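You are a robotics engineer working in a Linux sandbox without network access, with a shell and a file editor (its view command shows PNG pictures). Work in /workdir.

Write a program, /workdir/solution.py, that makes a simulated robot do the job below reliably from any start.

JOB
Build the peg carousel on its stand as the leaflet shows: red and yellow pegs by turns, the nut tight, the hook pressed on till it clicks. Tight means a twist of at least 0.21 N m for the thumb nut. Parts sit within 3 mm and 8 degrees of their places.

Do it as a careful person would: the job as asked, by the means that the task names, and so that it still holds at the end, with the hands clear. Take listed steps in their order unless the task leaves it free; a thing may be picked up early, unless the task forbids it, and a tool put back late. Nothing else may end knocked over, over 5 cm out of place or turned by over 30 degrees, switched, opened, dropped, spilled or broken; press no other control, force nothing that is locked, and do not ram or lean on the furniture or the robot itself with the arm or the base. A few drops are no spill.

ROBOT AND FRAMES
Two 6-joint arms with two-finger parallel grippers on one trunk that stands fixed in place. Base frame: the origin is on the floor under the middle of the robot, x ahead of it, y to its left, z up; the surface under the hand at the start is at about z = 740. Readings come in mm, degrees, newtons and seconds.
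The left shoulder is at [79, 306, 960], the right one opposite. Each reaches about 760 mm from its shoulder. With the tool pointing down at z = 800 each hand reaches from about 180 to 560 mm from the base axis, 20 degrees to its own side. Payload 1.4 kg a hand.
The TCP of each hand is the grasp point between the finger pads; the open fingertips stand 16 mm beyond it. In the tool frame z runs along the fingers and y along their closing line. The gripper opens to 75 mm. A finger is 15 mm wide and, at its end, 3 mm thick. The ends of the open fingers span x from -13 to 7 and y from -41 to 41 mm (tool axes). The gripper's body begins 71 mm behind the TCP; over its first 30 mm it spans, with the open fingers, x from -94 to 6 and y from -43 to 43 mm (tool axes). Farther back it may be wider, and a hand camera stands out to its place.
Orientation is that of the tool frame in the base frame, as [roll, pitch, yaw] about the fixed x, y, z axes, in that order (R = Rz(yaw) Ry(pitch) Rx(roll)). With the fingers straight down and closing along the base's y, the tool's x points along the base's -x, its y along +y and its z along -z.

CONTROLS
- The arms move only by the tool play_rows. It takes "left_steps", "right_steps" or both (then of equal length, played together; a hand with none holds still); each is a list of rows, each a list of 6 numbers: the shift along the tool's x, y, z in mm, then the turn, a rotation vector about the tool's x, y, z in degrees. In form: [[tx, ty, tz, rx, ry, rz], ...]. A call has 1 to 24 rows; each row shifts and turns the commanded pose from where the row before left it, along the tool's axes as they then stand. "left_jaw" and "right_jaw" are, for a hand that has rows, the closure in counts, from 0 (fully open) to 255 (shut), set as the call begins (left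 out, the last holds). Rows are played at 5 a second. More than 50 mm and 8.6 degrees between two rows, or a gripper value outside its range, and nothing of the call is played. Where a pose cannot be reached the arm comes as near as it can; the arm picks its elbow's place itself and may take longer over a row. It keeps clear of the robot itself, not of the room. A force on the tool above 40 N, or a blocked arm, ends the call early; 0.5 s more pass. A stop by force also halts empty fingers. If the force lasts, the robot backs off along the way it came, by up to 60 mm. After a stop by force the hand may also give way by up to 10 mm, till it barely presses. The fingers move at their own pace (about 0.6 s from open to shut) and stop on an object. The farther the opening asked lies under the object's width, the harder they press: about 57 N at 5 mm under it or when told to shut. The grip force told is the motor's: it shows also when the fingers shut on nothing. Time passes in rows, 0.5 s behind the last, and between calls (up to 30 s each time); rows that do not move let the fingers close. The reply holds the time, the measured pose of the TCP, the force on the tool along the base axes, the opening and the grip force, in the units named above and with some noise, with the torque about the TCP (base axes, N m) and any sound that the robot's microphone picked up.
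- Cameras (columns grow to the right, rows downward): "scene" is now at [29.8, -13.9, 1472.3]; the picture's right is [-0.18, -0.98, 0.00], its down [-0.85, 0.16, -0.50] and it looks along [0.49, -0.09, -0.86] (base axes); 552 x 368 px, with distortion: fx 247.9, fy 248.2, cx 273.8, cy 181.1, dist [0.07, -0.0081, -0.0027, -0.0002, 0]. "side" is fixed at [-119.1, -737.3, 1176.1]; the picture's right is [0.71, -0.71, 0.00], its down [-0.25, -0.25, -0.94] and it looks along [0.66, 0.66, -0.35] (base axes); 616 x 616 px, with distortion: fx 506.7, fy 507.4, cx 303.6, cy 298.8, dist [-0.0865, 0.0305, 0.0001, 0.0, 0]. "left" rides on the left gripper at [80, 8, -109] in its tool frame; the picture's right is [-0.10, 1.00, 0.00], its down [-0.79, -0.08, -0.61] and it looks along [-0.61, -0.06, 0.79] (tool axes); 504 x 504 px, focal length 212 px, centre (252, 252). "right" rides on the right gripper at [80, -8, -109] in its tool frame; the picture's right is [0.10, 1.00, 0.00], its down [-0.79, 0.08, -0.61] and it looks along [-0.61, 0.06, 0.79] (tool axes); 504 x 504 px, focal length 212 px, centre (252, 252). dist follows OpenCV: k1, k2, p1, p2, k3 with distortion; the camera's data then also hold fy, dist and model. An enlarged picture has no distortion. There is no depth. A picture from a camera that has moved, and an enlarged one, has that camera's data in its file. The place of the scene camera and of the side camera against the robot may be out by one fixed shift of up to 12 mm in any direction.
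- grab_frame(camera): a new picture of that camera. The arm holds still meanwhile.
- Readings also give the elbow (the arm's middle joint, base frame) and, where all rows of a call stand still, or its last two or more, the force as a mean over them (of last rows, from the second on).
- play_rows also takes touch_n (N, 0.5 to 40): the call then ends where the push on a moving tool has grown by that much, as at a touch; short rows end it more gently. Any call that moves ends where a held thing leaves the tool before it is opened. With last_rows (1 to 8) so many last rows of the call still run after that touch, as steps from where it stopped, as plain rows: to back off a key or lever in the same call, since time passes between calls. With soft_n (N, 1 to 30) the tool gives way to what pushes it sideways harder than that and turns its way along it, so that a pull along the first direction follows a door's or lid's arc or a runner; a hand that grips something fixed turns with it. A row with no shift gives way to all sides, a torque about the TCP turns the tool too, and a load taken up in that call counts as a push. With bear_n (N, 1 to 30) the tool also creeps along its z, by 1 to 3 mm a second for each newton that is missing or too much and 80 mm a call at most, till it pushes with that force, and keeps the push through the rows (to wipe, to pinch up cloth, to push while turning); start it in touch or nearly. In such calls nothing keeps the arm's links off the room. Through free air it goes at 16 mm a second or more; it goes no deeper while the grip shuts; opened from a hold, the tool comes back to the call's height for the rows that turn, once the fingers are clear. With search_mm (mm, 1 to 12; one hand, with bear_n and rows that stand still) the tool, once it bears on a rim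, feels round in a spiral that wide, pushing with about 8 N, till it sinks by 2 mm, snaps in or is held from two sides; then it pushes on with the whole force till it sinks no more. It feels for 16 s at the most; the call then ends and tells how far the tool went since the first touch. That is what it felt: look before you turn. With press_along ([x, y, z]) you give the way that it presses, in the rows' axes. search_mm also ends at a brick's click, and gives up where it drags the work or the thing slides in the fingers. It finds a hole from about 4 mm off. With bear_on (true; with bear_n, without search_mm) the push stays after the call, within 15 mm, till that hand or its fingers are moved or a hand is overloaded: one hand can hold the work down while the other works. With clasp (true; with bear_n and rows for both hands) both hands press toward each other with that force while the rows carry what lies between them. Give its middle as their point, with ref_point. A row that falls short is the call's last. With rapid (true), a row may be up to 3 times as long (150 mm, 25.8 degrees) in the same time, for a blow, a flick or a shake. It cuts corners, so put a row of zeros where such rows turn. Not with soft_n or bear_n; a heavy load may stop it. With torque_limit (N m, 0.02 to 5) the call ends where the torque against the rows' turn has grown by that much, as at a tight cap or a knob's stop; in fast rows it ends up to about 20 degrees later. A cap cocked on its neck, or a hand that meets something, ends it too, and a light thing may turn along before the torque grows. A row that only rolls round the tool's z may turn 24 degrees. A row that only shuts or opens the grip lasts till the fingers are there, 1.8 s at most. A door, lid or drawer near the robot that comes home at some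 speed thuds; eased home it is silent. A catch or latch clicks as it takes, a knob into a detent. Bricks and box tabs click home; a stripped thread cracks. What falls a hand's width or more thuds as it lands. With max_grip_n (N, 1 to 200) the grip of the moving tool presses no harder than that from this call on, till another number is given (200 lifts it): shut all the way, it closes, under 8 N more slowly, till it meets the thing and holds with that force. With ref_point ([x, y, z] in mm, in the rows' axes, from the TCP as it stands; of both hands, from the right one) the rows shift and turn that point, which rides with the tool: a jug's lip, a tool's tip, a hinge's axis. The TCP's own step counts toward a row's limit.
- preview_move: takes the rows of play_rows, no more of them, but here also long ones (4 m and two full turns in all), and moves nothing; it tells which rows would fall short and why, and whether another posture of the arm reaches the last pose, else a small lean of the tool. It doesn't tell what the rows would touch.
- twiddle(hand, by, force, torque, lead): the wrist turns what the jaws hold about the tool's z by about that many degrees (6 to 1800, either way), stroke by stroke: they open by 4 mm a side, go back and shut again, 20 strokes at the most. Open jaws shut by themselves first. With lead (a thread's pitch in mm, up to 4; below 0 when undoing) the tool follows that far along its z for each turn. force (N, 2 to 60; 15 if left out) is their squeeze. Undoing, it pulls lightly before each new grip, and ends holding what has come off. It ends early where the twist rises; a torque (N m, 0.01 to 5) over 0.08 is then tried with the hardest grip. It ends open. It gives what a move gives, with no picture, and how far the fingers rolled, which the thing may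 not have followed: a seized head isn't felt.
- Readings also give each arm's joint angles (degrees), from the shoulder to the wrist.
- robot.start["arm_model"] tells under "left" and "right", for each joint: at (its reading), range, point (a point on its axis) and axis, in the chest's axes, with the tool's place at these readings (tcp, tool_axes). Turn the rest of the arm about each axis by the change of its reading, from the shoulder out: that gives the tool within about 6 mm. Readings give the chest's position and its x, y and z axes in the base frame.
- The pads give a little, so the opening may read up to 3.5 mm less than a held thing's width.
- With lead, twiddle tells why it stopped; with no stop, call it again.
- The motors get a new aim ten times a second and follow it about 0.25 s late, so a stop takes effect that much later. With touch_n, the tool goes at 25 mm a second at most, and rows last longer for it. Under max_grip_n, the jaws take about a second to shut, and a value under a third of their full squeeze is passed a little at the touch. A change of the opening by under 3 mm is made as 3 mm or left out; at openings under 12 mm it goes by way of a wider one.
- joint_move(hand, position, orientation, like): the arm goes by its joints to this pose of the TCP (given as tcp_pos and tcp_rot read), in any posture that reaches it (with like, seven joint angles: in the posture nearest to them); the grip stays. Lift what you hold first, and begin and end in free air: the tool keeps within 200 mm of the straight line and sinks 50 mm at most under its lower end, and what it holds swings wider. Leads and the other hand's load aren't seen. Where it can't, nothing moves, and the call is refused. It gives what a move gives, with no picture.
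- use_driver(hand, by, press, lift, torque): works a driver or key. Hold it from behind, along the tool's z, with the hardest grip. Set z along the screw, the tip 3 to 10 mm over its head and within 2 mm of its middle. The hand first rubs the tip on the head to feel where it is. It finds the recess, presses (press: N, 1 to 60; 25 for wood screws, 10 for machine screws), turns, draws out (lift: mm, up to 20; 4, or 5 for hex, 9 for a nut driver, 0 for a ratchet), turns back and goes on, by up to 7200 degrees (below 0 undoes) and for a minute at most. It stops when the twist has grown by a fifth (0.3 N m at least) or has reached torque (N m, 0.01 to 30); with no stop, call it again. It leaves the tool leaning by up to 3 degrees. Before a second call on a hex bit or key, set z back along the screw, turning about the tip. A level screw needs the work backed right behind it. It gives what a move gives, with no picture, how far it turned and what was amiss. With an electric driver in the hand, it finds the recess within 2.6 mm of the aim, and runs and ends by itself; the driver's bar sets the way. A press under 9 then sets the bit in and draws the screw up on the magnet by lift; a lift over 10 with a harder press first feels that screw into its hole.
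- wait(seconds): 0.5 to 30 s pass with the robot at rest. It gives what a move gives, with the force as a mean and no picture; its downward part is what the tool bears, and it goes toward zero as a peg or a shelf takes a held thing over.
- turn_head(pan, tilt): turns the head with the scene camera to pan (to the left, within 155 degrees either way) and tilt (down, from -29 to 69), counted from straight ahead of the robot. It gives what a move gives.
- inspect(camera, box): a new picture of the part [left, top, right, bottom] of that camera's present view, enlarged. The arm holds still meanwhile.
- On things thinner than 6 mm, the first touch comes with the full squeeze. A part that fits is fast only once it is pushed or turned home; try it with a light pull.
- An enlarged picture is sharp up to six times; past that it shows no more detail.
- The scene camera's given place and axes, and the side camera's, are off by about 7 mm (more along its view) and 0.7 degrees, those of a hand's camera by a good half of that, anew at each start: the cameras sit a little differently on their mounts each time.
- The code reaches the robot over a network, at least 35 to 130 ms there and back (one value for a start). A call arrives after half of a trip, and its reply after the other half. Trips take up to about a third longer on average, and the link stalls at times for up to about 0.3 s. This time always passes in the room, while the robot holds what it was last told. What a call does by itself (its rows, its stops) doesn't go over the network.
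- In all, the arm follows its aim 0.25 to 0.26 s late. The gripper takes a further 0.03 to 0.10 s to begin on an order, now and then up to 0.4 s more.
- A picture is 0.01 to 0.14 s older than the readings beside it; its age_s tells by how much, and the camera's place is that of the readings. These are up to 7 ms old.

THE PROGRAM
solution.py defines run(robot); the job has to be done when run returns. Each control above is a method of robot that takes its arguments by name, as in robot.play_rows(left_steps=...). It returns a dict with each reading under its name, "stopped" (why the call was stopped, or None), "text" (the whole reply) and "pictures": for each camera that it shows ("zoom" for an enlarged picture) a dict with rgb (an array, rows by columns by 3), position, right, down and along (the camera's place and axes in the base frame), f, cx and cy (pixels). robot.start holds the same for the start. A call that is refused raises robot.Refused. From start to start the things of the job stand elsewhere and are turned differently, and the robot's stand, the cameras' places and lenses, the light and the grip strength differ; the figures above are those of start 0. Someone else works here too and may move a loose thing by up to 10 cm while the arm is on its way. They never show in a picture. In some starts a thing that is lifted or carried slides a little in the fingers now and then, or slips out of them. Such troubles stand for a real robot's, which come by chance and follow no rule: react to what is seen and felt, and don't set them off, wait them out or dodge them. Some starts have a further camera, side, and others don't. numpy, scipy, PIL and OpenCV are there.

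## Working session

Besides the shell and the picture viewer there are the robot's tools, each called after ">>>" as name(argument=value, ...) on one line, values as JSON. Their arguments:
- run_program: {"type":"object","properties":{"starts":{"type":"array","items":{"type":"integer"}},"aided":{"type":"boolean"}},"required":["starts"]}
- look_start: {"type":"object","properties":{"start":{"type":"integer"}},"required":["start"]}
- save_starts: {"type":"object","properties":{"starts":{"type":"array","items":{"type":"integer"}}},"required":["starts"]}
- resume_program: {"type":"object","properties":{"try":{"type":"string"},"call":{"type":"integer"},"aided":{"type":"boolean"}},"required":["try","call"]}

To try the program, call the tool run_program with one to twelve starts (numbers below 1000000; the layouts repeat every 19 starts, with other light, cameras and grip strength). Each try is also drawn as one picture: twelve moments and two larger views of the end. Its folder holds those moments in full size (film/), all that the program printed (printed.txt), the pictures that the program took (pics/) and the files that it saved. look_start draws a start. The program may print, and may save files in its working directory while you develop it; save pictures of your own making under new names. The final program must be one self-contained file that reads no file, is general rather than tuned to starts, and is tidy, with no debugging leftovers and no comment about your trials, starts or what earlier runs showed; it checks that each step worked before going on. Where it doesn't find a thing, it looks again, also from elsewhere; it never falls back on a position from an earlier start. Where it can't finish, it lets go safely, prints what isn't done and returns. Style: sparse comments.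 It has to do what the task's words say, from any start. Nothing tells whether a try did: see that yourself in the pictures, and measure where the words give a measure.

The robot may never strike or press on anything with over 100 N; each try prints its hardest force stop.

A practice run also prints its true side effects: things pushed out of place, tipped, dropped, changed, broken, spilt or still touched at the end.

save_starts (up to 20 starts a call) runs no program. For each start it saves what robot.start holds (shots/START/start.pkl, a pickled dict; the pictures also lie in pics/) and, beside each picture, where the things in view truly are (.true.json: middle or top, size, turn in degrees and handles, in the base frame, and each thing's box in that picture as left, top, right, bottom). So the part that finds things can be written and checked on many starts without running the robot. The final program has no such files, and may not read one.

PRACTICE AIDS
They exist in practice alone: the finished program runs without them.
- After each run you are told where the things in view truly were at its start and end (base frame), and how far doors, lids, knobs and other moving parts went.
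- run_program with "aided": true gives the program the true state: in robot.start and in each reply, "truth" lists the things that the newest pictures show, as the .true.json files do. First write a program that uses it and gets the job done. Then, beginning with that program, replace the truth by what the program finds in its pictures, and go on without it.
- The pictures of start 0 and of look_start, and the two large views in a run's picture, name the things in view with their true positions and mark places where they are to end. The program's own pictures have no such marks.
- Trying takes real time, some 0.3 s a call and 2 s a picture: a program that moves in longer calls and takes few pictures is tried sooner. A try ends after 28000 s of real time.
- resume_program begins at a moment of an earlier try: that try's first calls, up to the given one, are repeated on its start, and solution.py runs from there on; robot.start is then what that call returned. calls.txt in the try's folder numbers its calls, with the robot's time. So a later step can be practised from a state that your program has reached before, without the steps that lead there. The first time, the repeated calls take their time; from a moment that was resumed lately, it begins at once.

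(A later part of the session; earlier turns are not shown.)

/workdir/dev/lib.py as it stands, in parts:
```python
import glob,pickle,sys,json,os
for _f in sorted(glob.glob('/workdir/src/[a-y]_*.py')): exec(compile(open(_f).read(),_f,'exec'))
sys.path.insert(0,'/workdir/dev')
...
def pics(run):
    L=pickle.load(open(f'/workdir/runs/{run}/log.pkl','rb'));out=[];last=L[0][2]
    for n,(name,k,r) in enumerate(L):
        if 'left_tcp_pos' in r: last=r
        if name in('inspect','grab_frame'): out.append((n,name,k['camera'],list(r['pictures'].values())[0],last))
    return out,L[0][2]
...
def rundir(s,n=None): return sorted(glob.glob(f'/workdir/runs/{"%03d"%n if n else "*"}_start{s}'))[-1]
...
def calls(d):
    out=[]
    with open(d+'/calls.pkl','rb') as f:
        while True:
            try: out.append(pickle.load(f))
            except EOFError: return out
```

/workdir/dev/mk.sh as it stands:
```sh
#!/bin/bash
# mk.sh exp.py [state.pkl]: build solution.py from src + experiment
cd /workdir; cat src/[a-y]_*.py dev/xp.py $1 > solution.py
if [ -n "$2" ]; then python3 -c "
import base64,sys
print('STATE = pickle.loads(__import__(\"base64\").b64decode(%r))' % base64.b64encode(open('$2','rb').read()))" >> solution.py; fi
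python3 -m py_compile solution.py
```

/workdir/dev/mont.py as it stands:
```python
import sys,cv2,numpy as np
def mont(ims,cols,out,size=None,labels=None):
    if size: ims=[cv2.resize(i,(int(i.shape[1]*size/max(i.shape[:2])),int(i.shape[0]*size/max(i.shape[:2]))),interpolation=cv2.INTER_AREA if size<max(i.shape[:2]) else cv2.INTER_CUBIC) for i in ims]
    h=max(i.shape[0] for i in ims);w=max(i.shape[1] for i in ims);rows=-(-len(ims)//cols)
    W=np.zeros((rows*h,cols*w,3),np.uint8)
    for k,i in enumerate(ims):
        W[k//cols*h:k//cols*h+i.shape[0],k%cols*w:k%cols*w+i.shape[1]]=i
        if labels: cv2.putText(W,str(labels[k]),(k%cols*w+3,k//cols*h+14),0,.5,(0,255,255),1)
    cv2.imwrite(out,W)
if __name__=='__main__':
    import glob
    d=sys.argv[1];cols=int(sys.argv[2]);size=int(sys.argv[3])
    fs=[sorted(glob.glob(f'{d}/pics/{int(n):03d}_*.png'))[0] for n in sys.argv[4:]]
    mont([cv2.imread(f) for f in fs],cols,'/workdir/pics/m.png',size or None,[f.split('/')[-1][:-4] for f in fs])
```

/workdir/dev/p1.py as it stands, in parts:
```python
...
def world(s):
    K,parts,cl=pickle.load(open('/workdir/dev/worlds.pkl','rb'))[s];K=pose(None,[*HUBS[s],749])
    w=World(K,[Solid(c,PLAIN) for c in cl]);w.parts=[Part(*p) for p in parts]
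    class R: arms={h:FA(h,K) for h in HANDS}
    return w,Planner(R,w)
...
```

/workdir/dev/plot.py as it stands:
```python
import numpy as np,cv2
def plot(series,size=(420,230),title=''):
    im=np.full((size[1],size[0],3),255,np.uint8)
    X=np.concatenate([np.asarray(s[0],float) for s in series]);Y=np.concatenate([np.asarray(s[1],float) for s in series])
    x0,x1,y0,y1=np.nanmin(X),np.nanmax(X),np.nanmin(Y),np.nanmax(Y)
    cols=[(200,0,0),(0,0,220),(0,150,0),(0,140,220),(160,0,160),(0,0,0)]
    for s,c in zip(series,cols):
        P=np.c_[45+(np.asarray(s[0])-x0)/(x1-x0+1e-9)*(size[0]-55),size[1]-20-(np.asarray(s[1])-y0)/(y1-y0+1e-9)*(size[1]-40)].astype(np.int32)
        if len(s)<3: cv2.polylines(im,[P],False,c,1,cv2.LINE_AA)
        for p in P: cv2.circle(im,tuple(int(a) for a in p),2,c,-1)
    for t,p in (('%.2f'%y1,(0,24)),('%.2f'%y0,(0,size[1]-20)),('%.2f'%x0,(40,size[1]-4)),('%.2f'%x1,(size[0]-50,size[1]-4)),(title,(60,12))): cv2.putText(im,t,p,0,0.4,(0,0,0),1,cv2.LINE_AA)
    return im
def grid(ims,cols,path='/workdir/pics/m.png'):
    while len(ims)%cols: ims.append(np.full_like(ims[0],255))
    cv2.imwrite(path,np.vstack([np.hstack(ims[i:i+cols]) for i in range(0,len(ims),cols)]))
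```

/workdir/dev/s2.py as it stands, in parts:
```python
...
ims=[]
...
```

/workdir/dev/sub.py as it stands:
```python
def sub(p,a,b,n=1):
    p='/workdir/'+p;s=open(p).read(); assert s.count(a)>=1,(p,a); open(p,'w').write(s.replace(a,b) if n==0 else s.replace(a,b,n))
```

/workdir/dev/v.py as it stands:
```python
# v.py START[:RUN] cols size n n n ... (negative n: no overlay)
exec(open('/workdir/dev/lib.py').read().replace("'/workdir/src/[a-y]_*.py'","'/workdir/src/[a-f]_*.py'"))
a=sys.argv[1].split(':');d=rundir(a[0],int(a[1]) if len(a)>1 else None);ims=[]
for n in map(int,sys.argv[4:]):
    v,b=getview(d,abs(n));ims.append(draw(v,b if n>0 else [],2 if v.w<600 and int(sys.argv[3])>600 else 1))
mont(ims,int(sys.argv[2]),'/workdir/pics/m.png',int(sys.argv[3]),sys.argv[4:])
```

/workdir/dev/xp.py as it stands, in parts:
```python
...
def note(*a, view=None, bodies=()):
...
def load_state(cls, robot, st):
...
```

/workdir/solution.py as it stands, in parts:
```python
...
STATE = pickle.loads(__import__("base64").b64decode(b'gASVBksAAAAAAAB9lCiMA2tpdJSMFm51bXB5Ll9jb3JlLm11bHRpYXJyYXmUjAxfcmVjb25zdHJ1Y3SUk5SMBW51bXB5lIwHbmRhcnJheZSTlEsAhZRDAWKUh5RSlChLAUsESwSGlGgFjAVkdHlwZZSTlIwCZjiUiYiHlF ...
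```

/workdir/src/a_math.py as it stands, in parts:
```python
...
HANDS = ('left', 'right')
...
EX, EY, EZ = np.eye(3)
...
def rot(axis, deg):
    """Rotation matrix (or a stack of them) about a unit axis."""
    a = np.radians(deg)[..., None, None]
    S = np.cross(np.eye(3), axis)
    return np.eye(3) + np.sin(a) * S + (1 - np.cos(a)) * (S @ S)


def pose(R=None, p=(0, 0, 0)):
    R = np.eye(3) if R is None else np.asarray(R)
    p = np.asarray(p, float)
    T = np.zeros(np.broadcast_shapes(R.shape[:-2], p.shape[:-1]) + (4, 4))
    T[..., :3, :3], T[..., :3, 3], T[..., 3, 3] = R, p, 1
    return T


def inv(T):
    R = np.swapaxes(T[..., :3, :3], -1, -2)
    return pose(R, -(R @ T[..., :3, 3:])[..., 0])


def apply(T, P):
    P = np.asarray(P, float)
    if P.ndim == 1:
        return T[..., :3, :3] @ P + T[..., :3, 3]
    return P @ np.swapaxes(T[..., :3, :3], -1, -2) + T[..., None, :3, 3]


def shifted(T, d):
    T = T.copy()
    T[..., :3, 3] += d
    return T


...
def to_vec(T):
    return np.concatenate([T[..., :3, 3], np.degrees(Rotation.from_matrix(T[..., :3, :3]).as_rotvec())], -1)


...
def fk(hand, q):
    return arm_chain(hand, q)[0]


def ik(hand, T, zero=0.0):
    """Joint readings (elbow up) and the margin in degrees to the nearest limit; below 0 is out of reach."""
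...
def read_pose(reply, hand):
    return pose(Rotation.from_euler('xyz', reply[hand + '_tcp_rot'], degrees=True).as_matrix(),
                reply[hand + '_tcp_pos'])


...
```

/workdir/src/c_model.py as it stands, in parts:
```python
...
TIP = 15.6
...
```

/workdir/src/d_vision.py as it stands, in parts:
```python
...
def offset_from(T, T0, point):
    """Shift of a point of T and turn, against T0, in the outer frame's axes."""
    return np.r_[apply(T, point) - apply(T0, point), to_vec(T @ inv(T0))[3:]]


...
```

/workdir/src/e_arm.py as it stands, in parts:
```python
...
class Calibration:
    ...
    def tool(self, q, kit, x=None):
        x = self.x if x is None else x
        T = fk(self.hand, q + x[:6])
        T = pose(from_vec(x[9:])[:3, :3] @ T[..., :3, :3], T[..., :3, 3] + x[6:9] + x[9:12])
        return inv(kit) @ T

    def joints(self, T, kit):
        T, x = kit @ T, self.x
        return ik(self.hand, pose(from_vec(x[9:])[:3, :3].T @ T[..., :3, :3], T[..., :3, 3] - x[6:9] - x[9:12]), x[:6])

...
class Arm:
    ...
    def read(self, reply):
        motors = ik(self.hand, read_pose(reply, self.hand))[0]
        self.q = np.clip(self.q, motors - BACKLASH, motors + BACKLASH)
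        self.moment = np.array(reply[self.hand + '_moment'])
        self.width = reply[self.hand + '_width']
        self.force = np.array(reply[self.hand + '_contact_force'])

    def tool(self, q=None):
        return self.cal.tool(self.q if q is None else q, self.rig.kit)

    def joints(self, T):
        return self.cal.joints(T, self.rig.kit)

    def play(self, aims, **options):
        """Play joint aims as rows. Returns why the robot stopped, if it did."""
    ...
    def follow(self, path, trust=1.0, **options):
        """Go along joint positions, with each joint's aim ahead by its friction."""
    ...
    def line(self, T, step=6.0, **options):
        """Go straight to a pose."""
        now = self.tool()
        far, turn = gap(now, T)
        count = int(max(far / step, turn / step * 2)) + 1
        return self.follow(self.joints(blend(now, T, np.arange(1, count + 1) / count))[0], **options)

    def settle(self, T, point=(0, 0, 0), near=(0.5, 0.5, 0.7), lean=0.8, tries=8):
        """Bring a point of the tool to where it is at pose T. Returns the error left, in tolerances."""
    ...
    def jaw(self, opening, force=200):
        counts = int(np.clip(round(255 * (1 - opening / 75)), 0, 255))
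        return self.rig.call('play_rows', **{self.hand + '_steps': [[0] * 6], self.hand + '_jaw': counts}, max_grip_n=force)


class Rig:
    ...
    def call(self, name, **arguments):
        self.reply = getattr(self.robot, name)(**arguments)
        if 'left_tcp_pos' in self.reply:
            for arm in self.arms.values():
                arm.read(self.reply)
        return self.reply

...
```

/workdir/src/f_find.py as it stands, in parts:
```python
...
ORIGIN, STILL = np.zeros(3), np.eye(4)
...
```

```bash
cd /workdir; python3 - <<'EOF'
exec(open('/workdir/dev/lib.py').read().replace("'/workdir/src/[a-y]_*.py'","'/workdir/src/[a-b]_*.py'").replace("SH=dict","#"))
C=calls(rundir(5,18));t=434
for c in C[:24]+C[-3:]:
    n=c['r'].get('time_s',t);print(c['n'],c['name'],len(c['k'].get('left_steps',[])),'real %.1f sim %.1f'%(c['t1']-c['t0'],n-t),c['r'].get('left_moment'),c['r'].get('left_gripper_force'));t=n
print(C[-1]['t1']-C[0]['t0'])
EOF
python3 dev/v.py 5 3 500 2 -2 18 -18 20 -19
```

```text
320 play_rows 16 real 23.8 sim 4.4 [-0.07, -0.05, 0.09] 13.0
321 play_rows 1 real 6.4 sim 1.6 [0.01, -0.03, 0.03] 0.1
322 play_rows 24 real 6.1 sim 5.4 [-0.1, 0.0, -0.07] 0.0
323 play_rows 7 real 2.2 sim 2.0 [0.06, -0.03, -0.06] 0.1
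324 grab_frame 0 real 0.7 sim 0.0 None None
325 inspect 0 real 0.9 sim 0.0 None None
326 play_rows 1 real 1.0 sim 1.2 [0.05, -0.09, -0.03] 0.0
327 play_rows 1 real 5.9 sim 1.8 [0.03, -0.01, 0.0] 14.2
328 play_rows 24 real 42.5 sim 8.1 [-0.03, -0.07, 0.12] 12.9
329 play_rows 8 real 9.5 sim 2.2 [-0.11, -0.02, 0.12] 11.8
330 play_rows 1 real 4.5 sim 1.4 [-0.02, 0.02, 0.02] 0.0
331 play_rows 24 real 5.8 sim 5.5 [-0.04, 0.0, -0.1] 0.0
332 play_rows 7 real 2.1 sim 2.0 [-0.05, -0.04, -0.05] 0.0
333 grab_frame 0 real 0.7 sim 0.0 None None
334 inspect 0 real 0.9 sim 0.0 None None
335 play_rows 1 real 0.9 sim 1.2 [0.02, -0.08, -0.06] 0.0
336 play_rows 1 real 0.8 sim 0.8 [0.02, 0.02, -0.02] 0.2
337 play_rows 1 real 0.8 sim 0.8 [-0.02, 0.02, -0.02] 0.0
338 play_rows 1 real 4.2 sim 1.6 [-0.08, 0.03, 0.03] 9.5
339 play_rows 24 real 39.7 sim 7.8 [-0.01, -0.01, 0.09] 9.6
340 play_rows 8 real 11.6 sim 2.1 [-0.02, 0.03, 0.11] 9.1
341 play_rows 1 real 2.5 sim 1.0 [-0.02, -0.03, 0.04] 0.1
342 play_rows 24 real 5.6 sim 5.4 [-0.03, -0.02, -0.08] 0.0
343 play_rows 7 real 2.1 sim 2.0 [0.03, -0.06, -0.03] 0.1
421 play_rows 1 real 0.9 sim 161.6 [0.0, 0.02, 0.03] 0.0
422 play_rows 1 real 5.9 sim 1.6 [0.01, -0.02, -0.02] 13.0
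423 play_rows 24 real 51.0 sim 6.9 [0.04, 0.03, 0.01] 11.3
730.476312160492
```

View /workdir/pics/m.png

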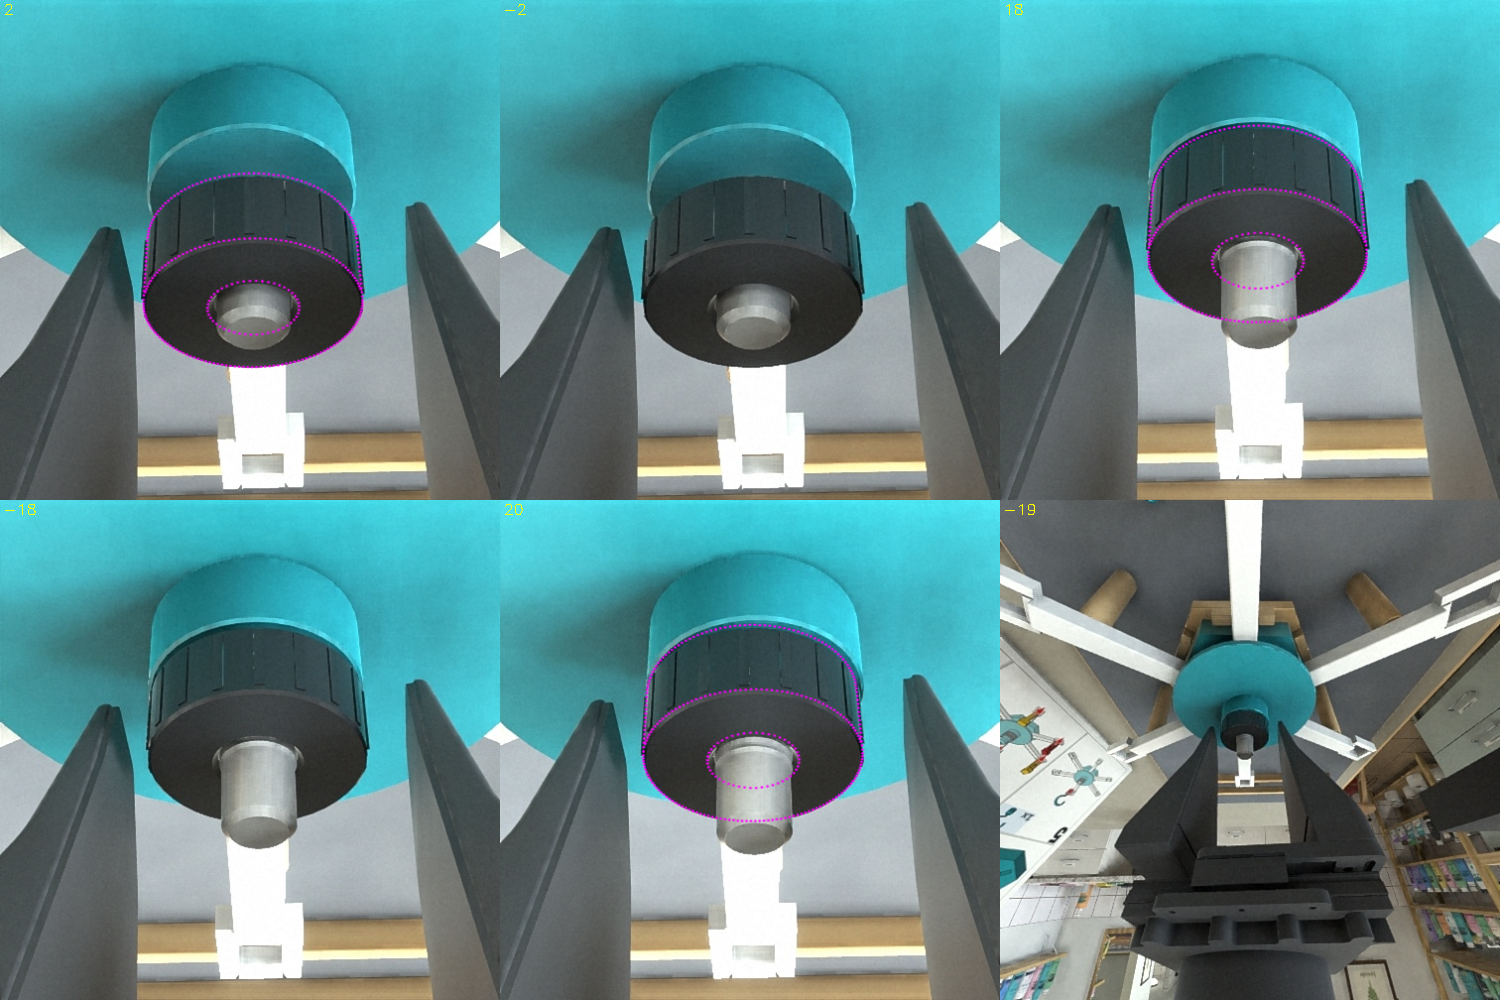

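```bash
cd /workdir; python3 - <<'EOF'
exec(open('/workdir/dev/sub.py').read())
sub('src/e_arm.py','''        counts = int(np.clip(round(255 * (1 - opening / 75)), 0, 255))
        return self.rig.call('play_rows', **{self.hand + '_steps': [[0] * 6], self.hand + '_jaw': counts}, max_grip_n=force)
''','''        """Set the fingers. The aim goes slack first, so that friction keeps the arm where it is."""
        counts = int(np.clip(round(255 * (1 - opening / 75)), 0, 255))
        self.play([self.q + self.lag.mean(0)], max_grip_n=force, **{self.hand + '_jaw': counts})
        for _ in range(3):
            if abs(self.width - opening) > 3 and self.squeeze < min(0.5 * force, 4):
                self.rig.call('wait', seconds=0.5)
''')
sub('src/e_arm.py',"""        self.width = reply[self.hand + '_width']
""","""        self.width, self.squeeze = reply[self.hand + '_width'], reply[self.hand + '_gripper_force']
""")
EOF
cat > dev/exp11.py <<'EOF'


def run(robot):
    try:
        w = load_state(Handler, robot, STATE)
        arm = w.arms['left']
        nut, hub = arm.held, w.world.hub
        note('grip', to_vec(arm.grip), apply(arm.grip, [0, 0, TIP]))
        arm.jaw(42)
        tip = apply(arm.grip, [1, 0, TIP])
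        grip = shifted(arm.grip, [-tip[0], -tip[1], 3.0 - tip[2]])
        def tools(z, yaws): return hub @ pose(rot(EZ, yaws), [0, 0, z]) @ grip
        now, z = 156.0, 88.7
        arm.line(tools(z, now))
        arm.settle(tools(z, now), near=(0.7, 0.7, 0.7), tries=4)
        T0 = arm.tool()
        arm.jaw(0, 30)
        note('gripped', offset_from(T0, tools(z, now), ORIGIN), offset_from(arm.tool(), T0, ORIGIN), arm.width, arm.squeeze, arm.moment)
        for n in range(70):
            step = 10 if arm.moment[2] < 0.17 and n < 7 else 3
            now -= step
            stopped = arm.follow([arm.joints(tools(z, now))[0]])
            T = inv(hub) @ arm.tool() @ inv(grip)
            note(now, stopped, to_vec(T), arm.force, arm.moment, arm.width, arm.squeeze)
            if 'crack' in w.rig.reply['text'] or now < -20: break
    except Exception:
        note(traceback.format_exc())
EOF
dev/mk.sh dev/exp11.py runs/018_start5/state0422.pkl
```

```text
(no output)
```

>>> resume_program(try="018_start5", call=422)

```text
start 5: the program ran to its end; ended at 697 s after 50 calls; force stops 0; side effects: pc cover is still touched; pc nut is still touched; picture: runs/019_start5/film.png
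truly, at the start (base frame, mm): carousel arm middle [325.0, 466.0, 763.0], turned -90.0 degrees; carousel arm middle [371.0, 466.0, 763.0], turned -90.0 degrees; carousel arm middle [512.0, 512.0, 762.0], turned -87.0 degrees; carousel arm middle [525.0, 357.0, 755.0], turned 1.0 degrees; carousel arm middle [356.0, 358.0, 755.0], turned 23.0 degrees; carousel arm middle [609.0, 548.0, 750.0], turned -100.0 degrees; hub cover middle [621.0, -96.0, 755.0], turned 118.0 degrees; red hanging peg middle [397.0, 50.0, 781.0], turned -35.0 degrees; red hanging peg middle [444.0, -56.0, 781.0], turned -56.0 degrees; red hanging peg middle [379.0, -138.0, 781.0], turned 116.0 degrees; yellow hanging peg middle [356.0, 54.0, 781.0], turned 149.0 degrees; yellow hanging peg middle [280.0, -63.0, 781.0], turned 1.0 degrees; yellow hanging peg middle [288.0, -134.0, 781.0], turned 13.0 degrees; thumb nut middle [513.0, 28.0, 754.0], turned 73.0 degrees; swivel hook middle [499.0, 76.0, 756.0], turned -20.0 degrees; carousel hub middle [460.0, 200.0, 828.0], turned -90.0 degrees
truly, at the end (base frame, mm): carousel arm middle [391.0, 163.0, 812.0], turned -151.0 degrees; carousel arm middle [393.0, 241.0, 811.0], turned 149.0 degrees; carousel arm middle [462.0, 279.0, 811.0], turned 89.0 degrees; carousel arm middle [529.0, 237.0, 811.0], turned 28.0 degrees; carousel arm middle [527.0, 158.0, 812.0], turned -32.0 degrees; carousel arm middle [458.0, 121.0, 812.0], turned -91.0 degrees; hub cover middle [460.0, 200.0, 830.0], turned 28.0 degrees; red hanging peg middle [397.0, 50.0, 781.0], turned -35.0 degrees; red hanging peg middle [444.0, -56.0, 781.0], turned -56.0 degrees; red hanging peg middle [379.0, -138.0, 781.0], turned 116.0 degrees; yellow hanging peg middle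 [356.0, 54.0, 781.0], turned 149.0 degrees; yellow hanging peg middle [280.0, -63.0, 781.0], turned 1.0 degrees; yellow hanging peg middle [288.0, -134.0, 781.0], turned 13.0 degrees; thumb nut middle [460.0, 200.0, 844.0], turned 84.0 degrees; swivel hook middle [499.0, 76.0, 757.0], turned -20.0 degrees; carousel hub middle [460.0, 200.0, 829.0], turned -92.0 degrees
```

```bash
cd /workdir; cat $(ls -d runs/* | tail -1)/out.txt | cut -c1-170
```

```text
422 656s grip [ -1.02   1.8   18.4   81.95 142.01 -13.14] [ 1.37 -2.39  3.56] 
429 662s gripped [-4.12  1.22 -2.63  0.25  0.85  0.06] [ 3.79 -0.5   0.36 -0.05 -0.87  0.09] 28.9 15.0 [ 0.   -0.11 -0.03] 
430 662s 146.0 None [  1.27   0.58  87.55  -0.24  -0.21 146.49] [ 5.  -2.9 -0.3] [-0.01  0.    0.08] 28.3 26.0 
431 664s 136.0 None [  1.43   0.29  87.43  -0.22  -0.09 136.49] [ 6.3 -1.5 -1. ] [-0.05  0.02  0.07] 28.3 25.6 
432 664s 126.0 None [  1.42   0.1   87.25  -0.16  -0.09 126.18] [-0.3  0.4 -2.8] [ 0.05 -0.05  0.09] 28.3 26.1 
433 665s 116.0 None [  1.96  -0.21  87.35  -0.21  -0.26 116.44] [ 6.6 -2.4 -1.5] [0.04 0.02 0.09] 28.3 25.8 
434 666s 106.0 None [  1.95  -0.29  87.25  -0.14  -0.2  106.35] [ 5.5 -2.8 -2. ] [0.05 0.03 0.08] 28.3 26.1 
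435 667s 96.0 None [ 1.74 -0.5  87.47 -0.33 -0.44 96.49] [ 5.9 -2.  -1.5] [0.05 0.03 0.11] 28.3 25.8 
436 668s 86.0 None [ 1.75 -0.36 87.48 -0.48 -0.09 86.21] [ 7.9 -3.5 -0.9] [0.1  0.07 0.16] 28.3 25.5 
437 669s 83.0 None [ 1.94 -0.48 87.68 -0.29 -0.17 83.31] [ 7.1 -2.6 -3. ] [0.03 0.11 0.12] 28.3 26.0 
438 670s 80.0 None [ 1.77 -0.54 87.49 -0.37 -0.38 80.77] [ 5.7 -1.5 -1.4] [0.08 0.05 0.16] 28.3 26.2 
439 671s 77.0 None [ 1.58 -0.74 87.6  -0.44 -0.25 78.12] [ 2.  -1.6 -3.2] [0.13 0.02 0.27] 28.3 25.7 
440 672s 74.0 None [ 1.7  -1.   87.9  -0.35 -0.3  75.45] [ 4.4 -1.8 -3.3] [0.04 0.02 0.27] 28.3 25.8 
441 672s 71.0 None [ 1.64 -0.93 88.11 -0.82 -0.1  72.89] [ 5.5 -3.2 -4.6] [0.06 0.08 0.31] 28.3 25.9 
442 673s 68.0 None [ 0.66 -2.21 88.21 -0.87  0.28 69.93] [ 5.9 -2.1 -5.1] [0.   0.   0.33] 28.3 25.8 
443 674s 65.0 None [ 0.22 -1.29 88.2  -0.57  0.39 67.09] [ 2.  -2.3 -5.1] [-0.03 -0.02  0.36] 28.3 26.9 
444 675s 62.0 None [ 0.64 -1.07 88.71 -0.49  0.09 63.05] [ 5.4 -3.2 -2.1] [0.14 0.12 0.2 ] 27.9 26.6 
445 676s 59.0 None [ 0.   -0.94 88.61 -0.32 -0.02 59.61] [-0.6 -0.3 -3.7] [ 0.07 -0.03  0.23] 27.8 27.0 
446 677s 56.0 None [-0.62 -0.83 88.18 -0.18  0.2  56.71] [-2.4  1.  -0.2] [0.01 0.01 0.16] 27.6 26.1 
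447 678s 53.0 None [-0.59 -0.61 88.64 -0.29  0.35 54.14] [ 1.2 -1.4 -2.9] [ 0.05 -0.04  0.21] 27.6 26.2 
448 679s 50.0 None [-0.72 -0.58 88.57 -0.17  0.33 51.17] [ 0.2 -0.8 -0.9] [0.04 0.05 0.22] 27.6 26.3 
449 679s 47.0 None [-0.58 -0.59 88.61 -0.32  0.43 48.21] [ 1.2 -1.1 -0.8] [0.07 0.02 0.32] 27.6 25.9 
450 680s 44.0 None [-0.59 -0.54 88.56 -0.15  0.29 45.44] [ 2.  -0.4  0.6] [-0.06  0.09  0.31] 27.6 25.3 
451 681s 41.0 None [-0.86 -0.66 88.45 -0.2   0.35 42.74] [-0.9 -0.6  2.7] [0.1  0.05 0.29] 27.6 26.3 
452 682s 38.0 None [-1.25 -0.61 88.4  -0.24  0.43 39.91] [-3.1  0.1 -1.4] [0.19 0.05 0.33] 27.6 26.0 
453 682s 35.0 None [-1.18 -0.59 88.24 -0.21  0.28 36.75] [-3.3 -0.7  5.2] [0.03 0.04 0.33] 27.6 25.4 
454 683s 32.0 None [-1.26  0.01 88.07  0.02  0.5  33.55] [-3.8 -0.4  1.3] [ 0.09 -0.02  0.28] 27.6 25.7 
455 684s 29.0 None [-1.15  0.03 88.43 -0.03  0.41 30.55] [-1.1 -1.4  0.2] [ 0.07 -0.02  0.3 ] 27.6 25.6 
456 685s 26.0 None [-1.06  0.14 88.29 -0.08  0.45 27.62] [-2.8 -0.3  0.2] [ 0.18 -0.13  0.4 ] 27.6 25.6 
457 686s 23.0 None [-1.04  0.1  88.3  -0.08  0.3  24.76] [-1.3 -0.5  0.1] [ 0.03 -0.02  0.46] 27.6 26.2 
458 686s 20.0 None [-1.1   0.3  88.21 -0.19  0.42 21.9 ] [-5.4  0.  -0.3] [ 0.1  -0.07  0.43] 27.6 26.0 
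459 687s 17.0 None [-0.95  0.38 88.3  -0.05  0.26 19.31] [-5.1  0.  -0.1] [-0.03  0.    0.48] 27.6 25.7 
460 688s 14.0 None [-1.13  0.28 87.82 -0.1   0.32 16.44] [-4.9 -0.4  0.9] [ 0.09 -0.01  0.39] 27.6 26.8 
461 689s 11.0 None [-1.11  0.25 88.11 -0.06  0.44 13.41] [-1.7 -0.5  0.2] [ 0.06 -0.09  0.49] 27.6 25.5 
462 690s 8.0 None [-1.24  0.31 87.92 -0.12  0.37 10.51] [-5.2 -0.1 -0.4] [0.06 0.03 0.43] 27.6 25.9 
463 690s 5.0 None [-1.38  0.72 88.51  0.05  0.68  7.36] [-0.7 -1.2  0.8] [ 0.01 -0.01  0.4 ] 27.7 27.0 
464 691s 2.0 None [-1.46  0.8  88.3   0.18  0.49  3.96] [-4.9  0.2  0.4] [0.03 0.04 0.44] 27.9 27.7 
465 692s -1.0 None [-0.84  1.31 88.02  0.08  0.28  0.66] [-8.9  0.9 -0.4] [ 0.09 -0.21  0.4 ] 27.9 28.7 
466 693s -4.0 None [-0.31  0.66 88.12  0.14  0.39 -2.74] [-1.8 -0.2  0.6] [ 0.12 -0.21  0.25] 28.1 28.4 
467 693s -7.0 None [-0.06 -0.05 88.13  0.02  0.2  -5.72] [-2.3 -1.2  0.5] [ 0.17 -0.13  0.27] 27.9 28.7 
468 694s -10.0 None [ 0.32 -0.47 88.15 -0.06 -0.08 -8.86] [-3.2 -0.2  0.2] [ 0.16 -0.07  0.28] 27.9 28.3 
469 695s -13.0 None [  0.6   -0.54  88.26  -0.06  -0.31 -12.09] [-4.4  0.3 -0.6] [ 0.11 -0.05  0.22] 27.8 27.9 
470 696s -16.0 None [  0.31   0.31  88.46  -0.07  -0.03 -15.77] [-2.5 -1.1  0. ] [ 0.06 -0.08  0.14] 27.7 26.8 
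471 696s -19.0 None [  0.32   0.68  88.64   0.16  -0.06 -18.31] [-2.8  1.   0.5] [0.05 0.   0.22] 27.6 25.7 
472 697s -22.0 None [  0.15   0.57  88.44   0.17  -0.07 -20.39] [-4.5  1.2  0.2] [ 0.07 -0.04  0.3 ] 27.6 26.0 
```

```bash
cd /workdir; cat > dev/c.py <<'EOF'
# c.py START[:RUN] first last : joint aims and readings per call
exec(open('/workdir/dev/lib.py').read().replace("'/workdir/src/[a-y]_*.py'","'/workdir/src/[a-b]_*.py'").replace("SH=dict","#"))
a=sys.argv[1].split(':');C=calls(rundir(a[0],int(a[1]) if len(a)>1 else None));prev=None
for c in C:
    if 'left_tcp_pos' not in c['r']: continue
    for h in HANDS:
        if h+'_steps' in c['k'] and int(sys.argv[2])<=c['n']<=int(sys.argv[3]):
            q=ik(h,read_pose(c['r'],h))[0];aim=ik(h,c['aim'][h])[0];p=prev or c
            print(c['n'],h[0],len(c['k'][h+'_steps']),'daim',aim-ik(h,p['aim'][h])[0],'dq',q-ik(h,read_pose(p['r'],h))[0],'lag',aim-q,'F',c['r'][h+'_contact_force'],c['r'][h+'_width'],q.round() if c['n']==int(sys.argv[2]) else '')
    prev=c
EOF
python3 dev/c.py 5 423 431; python3 dev/c.py 5:17 302 311
```

```text
423 l 1 daim [0. 0. 0. 0. 0. 0.] dq [0. 0. 0. 0. 0. 0.] lag [-0.02 -0.07  0.02 -0.08  0.07 -0.07] F [-0.5, 0.3, 0.3] 42.2 [ -16.   38.   81.   68.  -17. -112.]
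424 l 1 daim [-0.45  1.02 -0.55  0.47 -0.02 -0.68] dq [-0.2   0.06  0.02 -0.05  0.01 -0.1 ] lag [-0.27  0.89 -0.55  0.44  0.04 -0.65] F [-1.6, 1.2, 1.3] 42.2 
425 l 1 daim [-0.16  0.07 -0.06 -0.17  0.4  -0.09] dq [-0.23  0.29 -0.11  0.1  -0.   -0.21] lag [-0.2   0.67 -0.51  0.17  0.44 -0.54] F [-4.3, 1.7, 0.1] 42.2 
426 l 1 daim [ 0.61 -1.7  -0.06  0.08 -0.17  0.22] dq [ 0.32 -0.07 -0.44  0.23  0.11  0.1 ] lag [ 0.09 -0.96 -0.13  0.01  0.17 -0.42] F [-5.1, 1.3, -1.1] 42.2 
427 l 1 daim [ 0.06  0.39  0.62 -0.03 -0.09  0.16] dq [ 0.06 -0.04  0.13 -0.15 -0.02 -0.12] lag [ 0.09 -0.54  0.36  0.14  0.1  -0.14] F [6.6, -2.9, -0.1] 42.2 
428 l 1 daim [-0.1   0.22  0.18  0.15 -0.05  0.07] dq [-0.02  0.01  0.8   0.29 -0.    0.03] lag [ 0.01 -0.34 -0.26 -0.01  0.06 -0.11] F [-4.0, 1.2, -2.0] 42.2 
429 l 1 daim [-0.15  0.21  0.21 -0.02 -0.04  0.05] dq [-0.14  0.05 -0.2  -0.72 -0.23 -0.16] lag [-0.01 -0.17  0.14  0.7   0.25  0.1 ] F [-3.3, 0.9, 0.1] 28.9 
430 l 2 daim [-0.37 -2.37  1.99 -4.4  -1.32 10.83] dq [-0.19 -1.36  1.85 -3.68 -0.86 10.08] lag [-0.18 -1.19  0.27 -0.02 -0.21  0.85] F [5.0, -2.9, -0.3] 28.3 
431 l 2 daim [-0.09 -1.47  2.3  -4.06 -0.25 10.53] dq [-0.02 -1.35  2.21 -4.06 -0.29 10.47] lag [-0.26 -1.31  0.36 -0.02 -0.17  0.9 ] F [6.3, -1.5, -1.0] 28.3 
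302 l 3 daim [-0.64 -3.04  4.44 -4.94 -0.54 -0.33] dq [-0.35 -1.    3.93 -4.45 -0.95 -0.63] lag [-0.19 -1.15  0.64 -0.81 -0.25 -0.22] F [4.2, -0.4, 0.0] 27.2 [-14.  28.  92.  44.  -0.   1.]
303 l 1 daim [-0.03  0.48  0.16 -0.13  0.61  0.82] dq [-0.15  0.03  0.84 -0.86  0.04  0.15] lag [-0.06 -0.69 -0.04 -0.08  0.32  0.46] F [0.6, -0.6, -0.5] 27.2 
304 l 1 daim [ 0.56 -0.23 -0.47  0.66  0.13  0.15] dq [ 0.36  0.03 -0.13  0.31  0.27  0.25] lag [ 0.13 -0.95 -0.38  0.27  0.18  0.35] F [-5.0, 0.8, -0.5] 27.2 
305 l 1 daim [ 0.1  -0.19 -0.26  0.11 -0.09 -0.15] dq [ 0.15 -0.27 -0.14  0.21  0.02  0.05] lag [ 0.08 -0.86 -0.5   0.18  0.07  0.15] F [1.5, -1.5, -1.2] 27.2 
306 l 1 daim [-0.55  1.58 -0.16 -0.09 -0.04 -0.06] dq [-0.3   0.2  -0.32  0.32 -0.03 -0.1 ] lag [-0.18  0.52 -0.34 -0.23  0.06  0.18] F [-0.1, 0.1, 0.4] 27.2 
307 l 1 daim [-0.05 -0.23  0.16 -0.33 -0.03 -0.07] dq [ 0.   -0.05 -0.02 -0.13  0.03  0.09] lag [-0.23  0.34 -0.16 -0.44  0.    0.02] F [-5.2, 1.6, -1.0] 27.2 
308 l 1 daim [-0.05 -0.13  0.07 -0.1  -0.02 -0.03] dq [-0.06  0.01 -0.13 -0.28 -0.11 -0.06] lag [-0.22  0.21  0.04 -0.26  0.09  0.05] F [-0.1, -0.2, 1.4] 27.2 
309 l 1 daim [ 0.15 -0.08  0.45  0.64 -0.02 -0.02] dq [ 0.12 -0.04  0.27 -0.03  0.1   0.02] lag [-0.19  0.17  0.22  0.41 -0.03  0.01] F [2.3, 0.9, 0.5] 27.2 
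310 l 1 daim [ 0.1  -0.06 -0.09  0.09 -0.    0.  ] dq [ 0.1   0.02 -0.05  0.03  0.    0.  ] lag [-0.2   0.09  0.18  0.46 -0.04  0.01] F [-0.4, 0.0, 1.2] 27.2 
311 l 4 daim [ 0.05  1.09  0.9  -1.86  0.   -0.01] dq [-0.09  0.18  0.76 -0.84 -0.03 -0.09] lag [-0.06  0.99  0.33 -0.56 -0.01  0.09] F [0.3, 0.2, 1.1] 27.2 
```

```bash
cd /workdir; cat > /tmp/t.py <<'EOF'
exec(open('/workdir/dev/lib.py').read().replace("'/workdir/src/[a-y]_*.py'","'/workdir/src/[a-b]_*.py'").replace("SH=dict","#"))
from plot import *
C=calls(rundir(5,16));ims=[]
def jac(h,q):
    T=fk(h,q);J=[]
    for d in np.eye(6)*0.01:
        X=fk(h,q+d);J.append(np.r_[(X[:3,3]-T[:3,3])/1000,np.radians(to_vec(X@inv(T))[3:])]/np.radians(0.01))
    return np.array(J)
for h in HANDS:
    L=[];Tq=[];idle=[]
    for c in C:
        if 'left_tcp_pos' not in c['r']: continue
        q=ik(h,read_pose(c['r'],h))[0];w=np.r_[c['r'][h+'_contact_force'],c['r'][h+'_moment']]
        if h+'_steps' in c['k'] and len(c['k'][h+'_steps'])==1: L.append(ik(h,c['aim'][h])[0]-q);Tq.append(-jac(h,q)@w)
        elif h+'_steps' not in c['k']: idle.append(np.r_[w,jac(h,q)@w])
    L,Tq=np.array(L),np.array(Tq);print(h,'idle std',np.array(idle)[5:35].std(0))
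    for j in range(6):
        p=np.polyfit(L[:,j],Tq[:,j],1);print(j,p,'res',np.std(Tq[:,j]-np.polyval(p,L[:,j])))
        if h=='left': ims.append(plot([(L[:,j],Tq[:,j],0)],(400,260),f'J{j+1} torque vs lag'))
grid(ims,3)
EOF
python3 /tmp/t.py
```

```text
left idle std [0.44 0.61 0.53 0.02 0.02 0.02 0.09 0.1  0.17 0.15 0.08 0.02]
0 [ 0.16 -0.02] res 0.13828786574525248
1 [0.26 0.  ] res 0.2194654994104802
2 [ 0.58 -0.04] res 0.47033915455819475
3 [0.09 0.  ] res 0.3853174832927294
4 [0.12 0.01] res 0.08768277245011127
5 [0.07 0.01] res 0.03209300627740742
right idle std [0.55 0.54 0.55 0.03 0.02 0.02 0.11 0.09 0.18 0.13 0.1  0.03]
0 [0.76 0.04] res 0.21606787626611695
1 [ 0.28 -0.1 ] res 0.4280548280631934
2 [1.31 0.07] res 0.6887529001566643
3 [0.07 0.04] res 0.5471342208025297
4 [ 0.09 -0.01] res 0.10060925272741435
5 [0.06 0.  ] res 0.07189372100149664
```

```bash
cd /workdir; python3 dev/c.py 5:17 312 317; python3 dev/c.py 5:19 455 462 | cut -c1-200; cat > /tmp/t.py <<'EOF'
exec(open('/workdir/dev/lib.py').read().replace("'/workdir/src/[a-y]_*.py'","'/workdir/src/[a-b]_*.py'").replace("SH=dict","#"))
def jac(h,q):
    T=fk(h,q);J=[]
    for d in np.eye(6)*0.01:
        X=fk(h,q+d);J.append(np.r_[(X[:3,3]-T[:3,3])/1000,np.radians(to_vec(X@inv(T))[3:])]/np.radians(0.01))
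    return np.array(J)
for run,ns in ((17,(314,315,316,317)),(19,(431,433,457,459,461))):
  for c in calls(rundir(5,run)):
    if c['n'] in ns:
        h='left';q=ik(h,read_pose(c['r'],h))[0];w=np.r_[c['r'][h+'_contact_force'],c['r'][h+'_moment']]
        print(c['n'],'tau',-jac(h,q)@w,'lag',ik(h,c['aim'][h])[0]-q, 'Jz',jac(h,q)[:,2])
EOF
python3 /tmp/t.py
```

```text
312 l 4 daim [ 0.03  0.48  0.41 -0.67 -0.   -0.03] dq [ 0.08  0.64  0.33 -0.87  0.02  0.07] lag [-0.1   0.83  0.41 -0.36 -0.03 -0.01] F [-0.3, 0.5, 2.5] 27.2 [-14.  28.  93.  42.  -0.   1.]
313 l 2 daim [ 0.02  0.04  0.49 -0.6  -0.   -0.  ] dq [-0.11 -0.04  0.54 -0.7   0.   -0.01] lag [ 0.03  0.91  0.37 -0.26 -0.03 -0.01] F [-1.1, 1.7, 1.6] 27.2 
314 l 3 daim [ 0.02  0.28  0.31 -0.43  0.    0.01] dq [ 0.06  0.09  0.69 -0.88 -0.01 -0.04] lag [-0.01  1.1  -0.    0.19 -0.02  0.04] F [1.5, 0.7, 1.7] 27.2 
315 l 3 daim [-0.    0.44  0.01 -0.68 -0.01 -0.01] dq [ 0.02  0.2   0.16 -0.26  0.    0.02] lag [-0.04  1.33 -0.15 -0.23 -0.03  0.  ] F [-1.4, 0.4, 2.7] 27.2 
316 l 4 daim [ 0.01  0.18  0.78 -0.76 -0.   -0.  ] dq [ 0.03  0.04  0.05 -0.19  0.01  0.03] lag [-0.06  1.47  0.58 -0.8  -0.05 -0.03] F [0.8, -0.5, 5.9] 27.2 
317 l 7 daim [ 0.    0.41  0.59 -1.13  0.    0.  ] dq [-0.04 -0.    0.   -0.   -0.11 -0.04] lag [-0.02  1.88  1.17 -1.93  0.07  0.02] F [-0.2, 0.3, 7.6] 27.2 
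455 l 1 daim [ 0.07 -0.29 -0.06  0.25  0.94  2.96] dq [ 0.1  -0.01 -0.1   0.24  0.92  2.97] lag [ 0.12  0.39 -0.49 -0.    0.92  2.18] F [-1.1, -1.4, 0.2] 27.6 [-13.  28.  97.  37.   5.  16.]
456 l 1 daim [ 0.07  0.4  -0.18  0.39  0.91  2.98] dq [ 0.14  0.16 -0.22  0.37  0.96  2.93] lag [ 0.04  0.64 -0.46  0.02  0.86  2.23] F [-2.8, -0.3, 0.2] 27.6 
457 l 1 daim [ 0.03  0.05 -0.19  0.45  0.9   2.99] dq [ 0.05  0.01 -0.03  0.2   0.77  2.83] lag [ 0.02  0.68 -0.62  0.27  0.99  2.38] F [-1.3, -0.5, 0.1] 27.6 
458 l 1 daim [ 0.19  0.2  -0.45  0.55  0.87  3.  ] dq [ 0.18  0.19 -0.31  0.56  1.01  2.9 ] lag [ 0.03  0.69 -0.76  0.27  0.86  2.48] F [-5.4, 0.0, -0.3] 27.6 
459 l 1 daim [-0.49  0.19 -0.44  0.6   0.85  3.01] dq [-0.25  0.08 -0.16  0.36  0.53  2.56] lag [-0.21  0.8  -1.04  0.51  1.17  2.93] F [-5.1, 0.0, -0.1] 27.6 
460 l 1 daim [ 0.63  0.28 -0.13  0.7   0.82  3.01] dq [ 0.34  0.21 -0.25  0.51  0.86  2.88] lag [ 0.07  0.87 -0.91  0.7   1.13  3.05] F [-4.9, -0.4, 0.9] 27.6 
461 l 1 daim [ 0.05  0.27 -0.41  0.81  0.79  3.03] dq [ 0.08  0.29 -0.58  0.92  0.82  3.04] lag [ 0.04  0.85 -0.75  0.59  1.1   3.04] F [-1.7, -0.5, 0.2] 27.6 
462 l 1 daim [ 0.05  0.22 -0.45  0.81  0.77  3.05] dq [ 0.1   0.11 -0.16  0.49  0.79  2.94] lag [ 0.    0.95 -1.04  0.91  1.09  3.15] F [-5.2, -0.1, -0.4] 27.6 
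314 tau [-0.45  0.7   0.78  0.27  0.17 -0.02] lag [-0.01  1.1  -0.    0.19 -0.02  0.04] Jz [ 0.   -0.39 -0.27 -0.03 -0.    0.  ]
315 tau [-0.02  0.73  0.06 -0.46 -0.    0.  ] lag [-0.04  1.33 -0.15 -0.23 -0.03  0.  ] Jz [ 0.   -0.39 -0.26 -0.03 -0.    0.  ]
316 tau [ 0.09  2.3   1.75  0.28 -0.07  0.05] lag [-0.06  1.47  0.58 -0.8  -0.05 -0.03] Jz [ 0.   -0.39 -0.27 -0.03 -0.    0.  ]
317 tau [-0.1   2.73  1.7  -0.08 -0.03  0.01] lag [-0.02  1.88  1.17 -1.93  0.07  0.02] Jz [ 0.   -0.39 -0.27 -0.03 -0.    0.  ]
431 tau [-0.13  0.29  1.83  1.59 -0.01  0.35] lag [-0.26 -1.31  0.36 -0.02 -0.17  0.9 ] Jz [ 0.   -0.39 -0.24  0.   -0.01  0.  ]
433 tau [ 0.19  0.12  1.89  1.67 -0.07  0.37] lag [ 0.13 -1.55  0.55  0.03  0.63  1.03] Jz [ 0.   -0.39 -0.25 -0.01 -0.01  0.  ]
457 tau [-0.14 -0.07 -0.35 -0.26  0.03  0.48] lag [ 0.02  0.68 -0.62  0.27  0.99  2.38] Jz [ 0.   -0.39 -0.26 -0.03  0.   -0.  ]
459 tau [ 0.02 -0.56 -1.69 -1.2  -0.1   0.61] lag [-0.21  0.8  -1.04  0.51  1.17  2.93] Jz [ 0.   -0.39 -0.26 -0.03  0.   -0.  ]
461 tau [-0.13 -0.01 -0.39 -0.3   0.05  0.51] lag [ 0.04  0.85 -0.75  0.59  1.1   3.04] Jz [ 0.   -0.39 -0.26 -0.02  0.   -0.  ]
```

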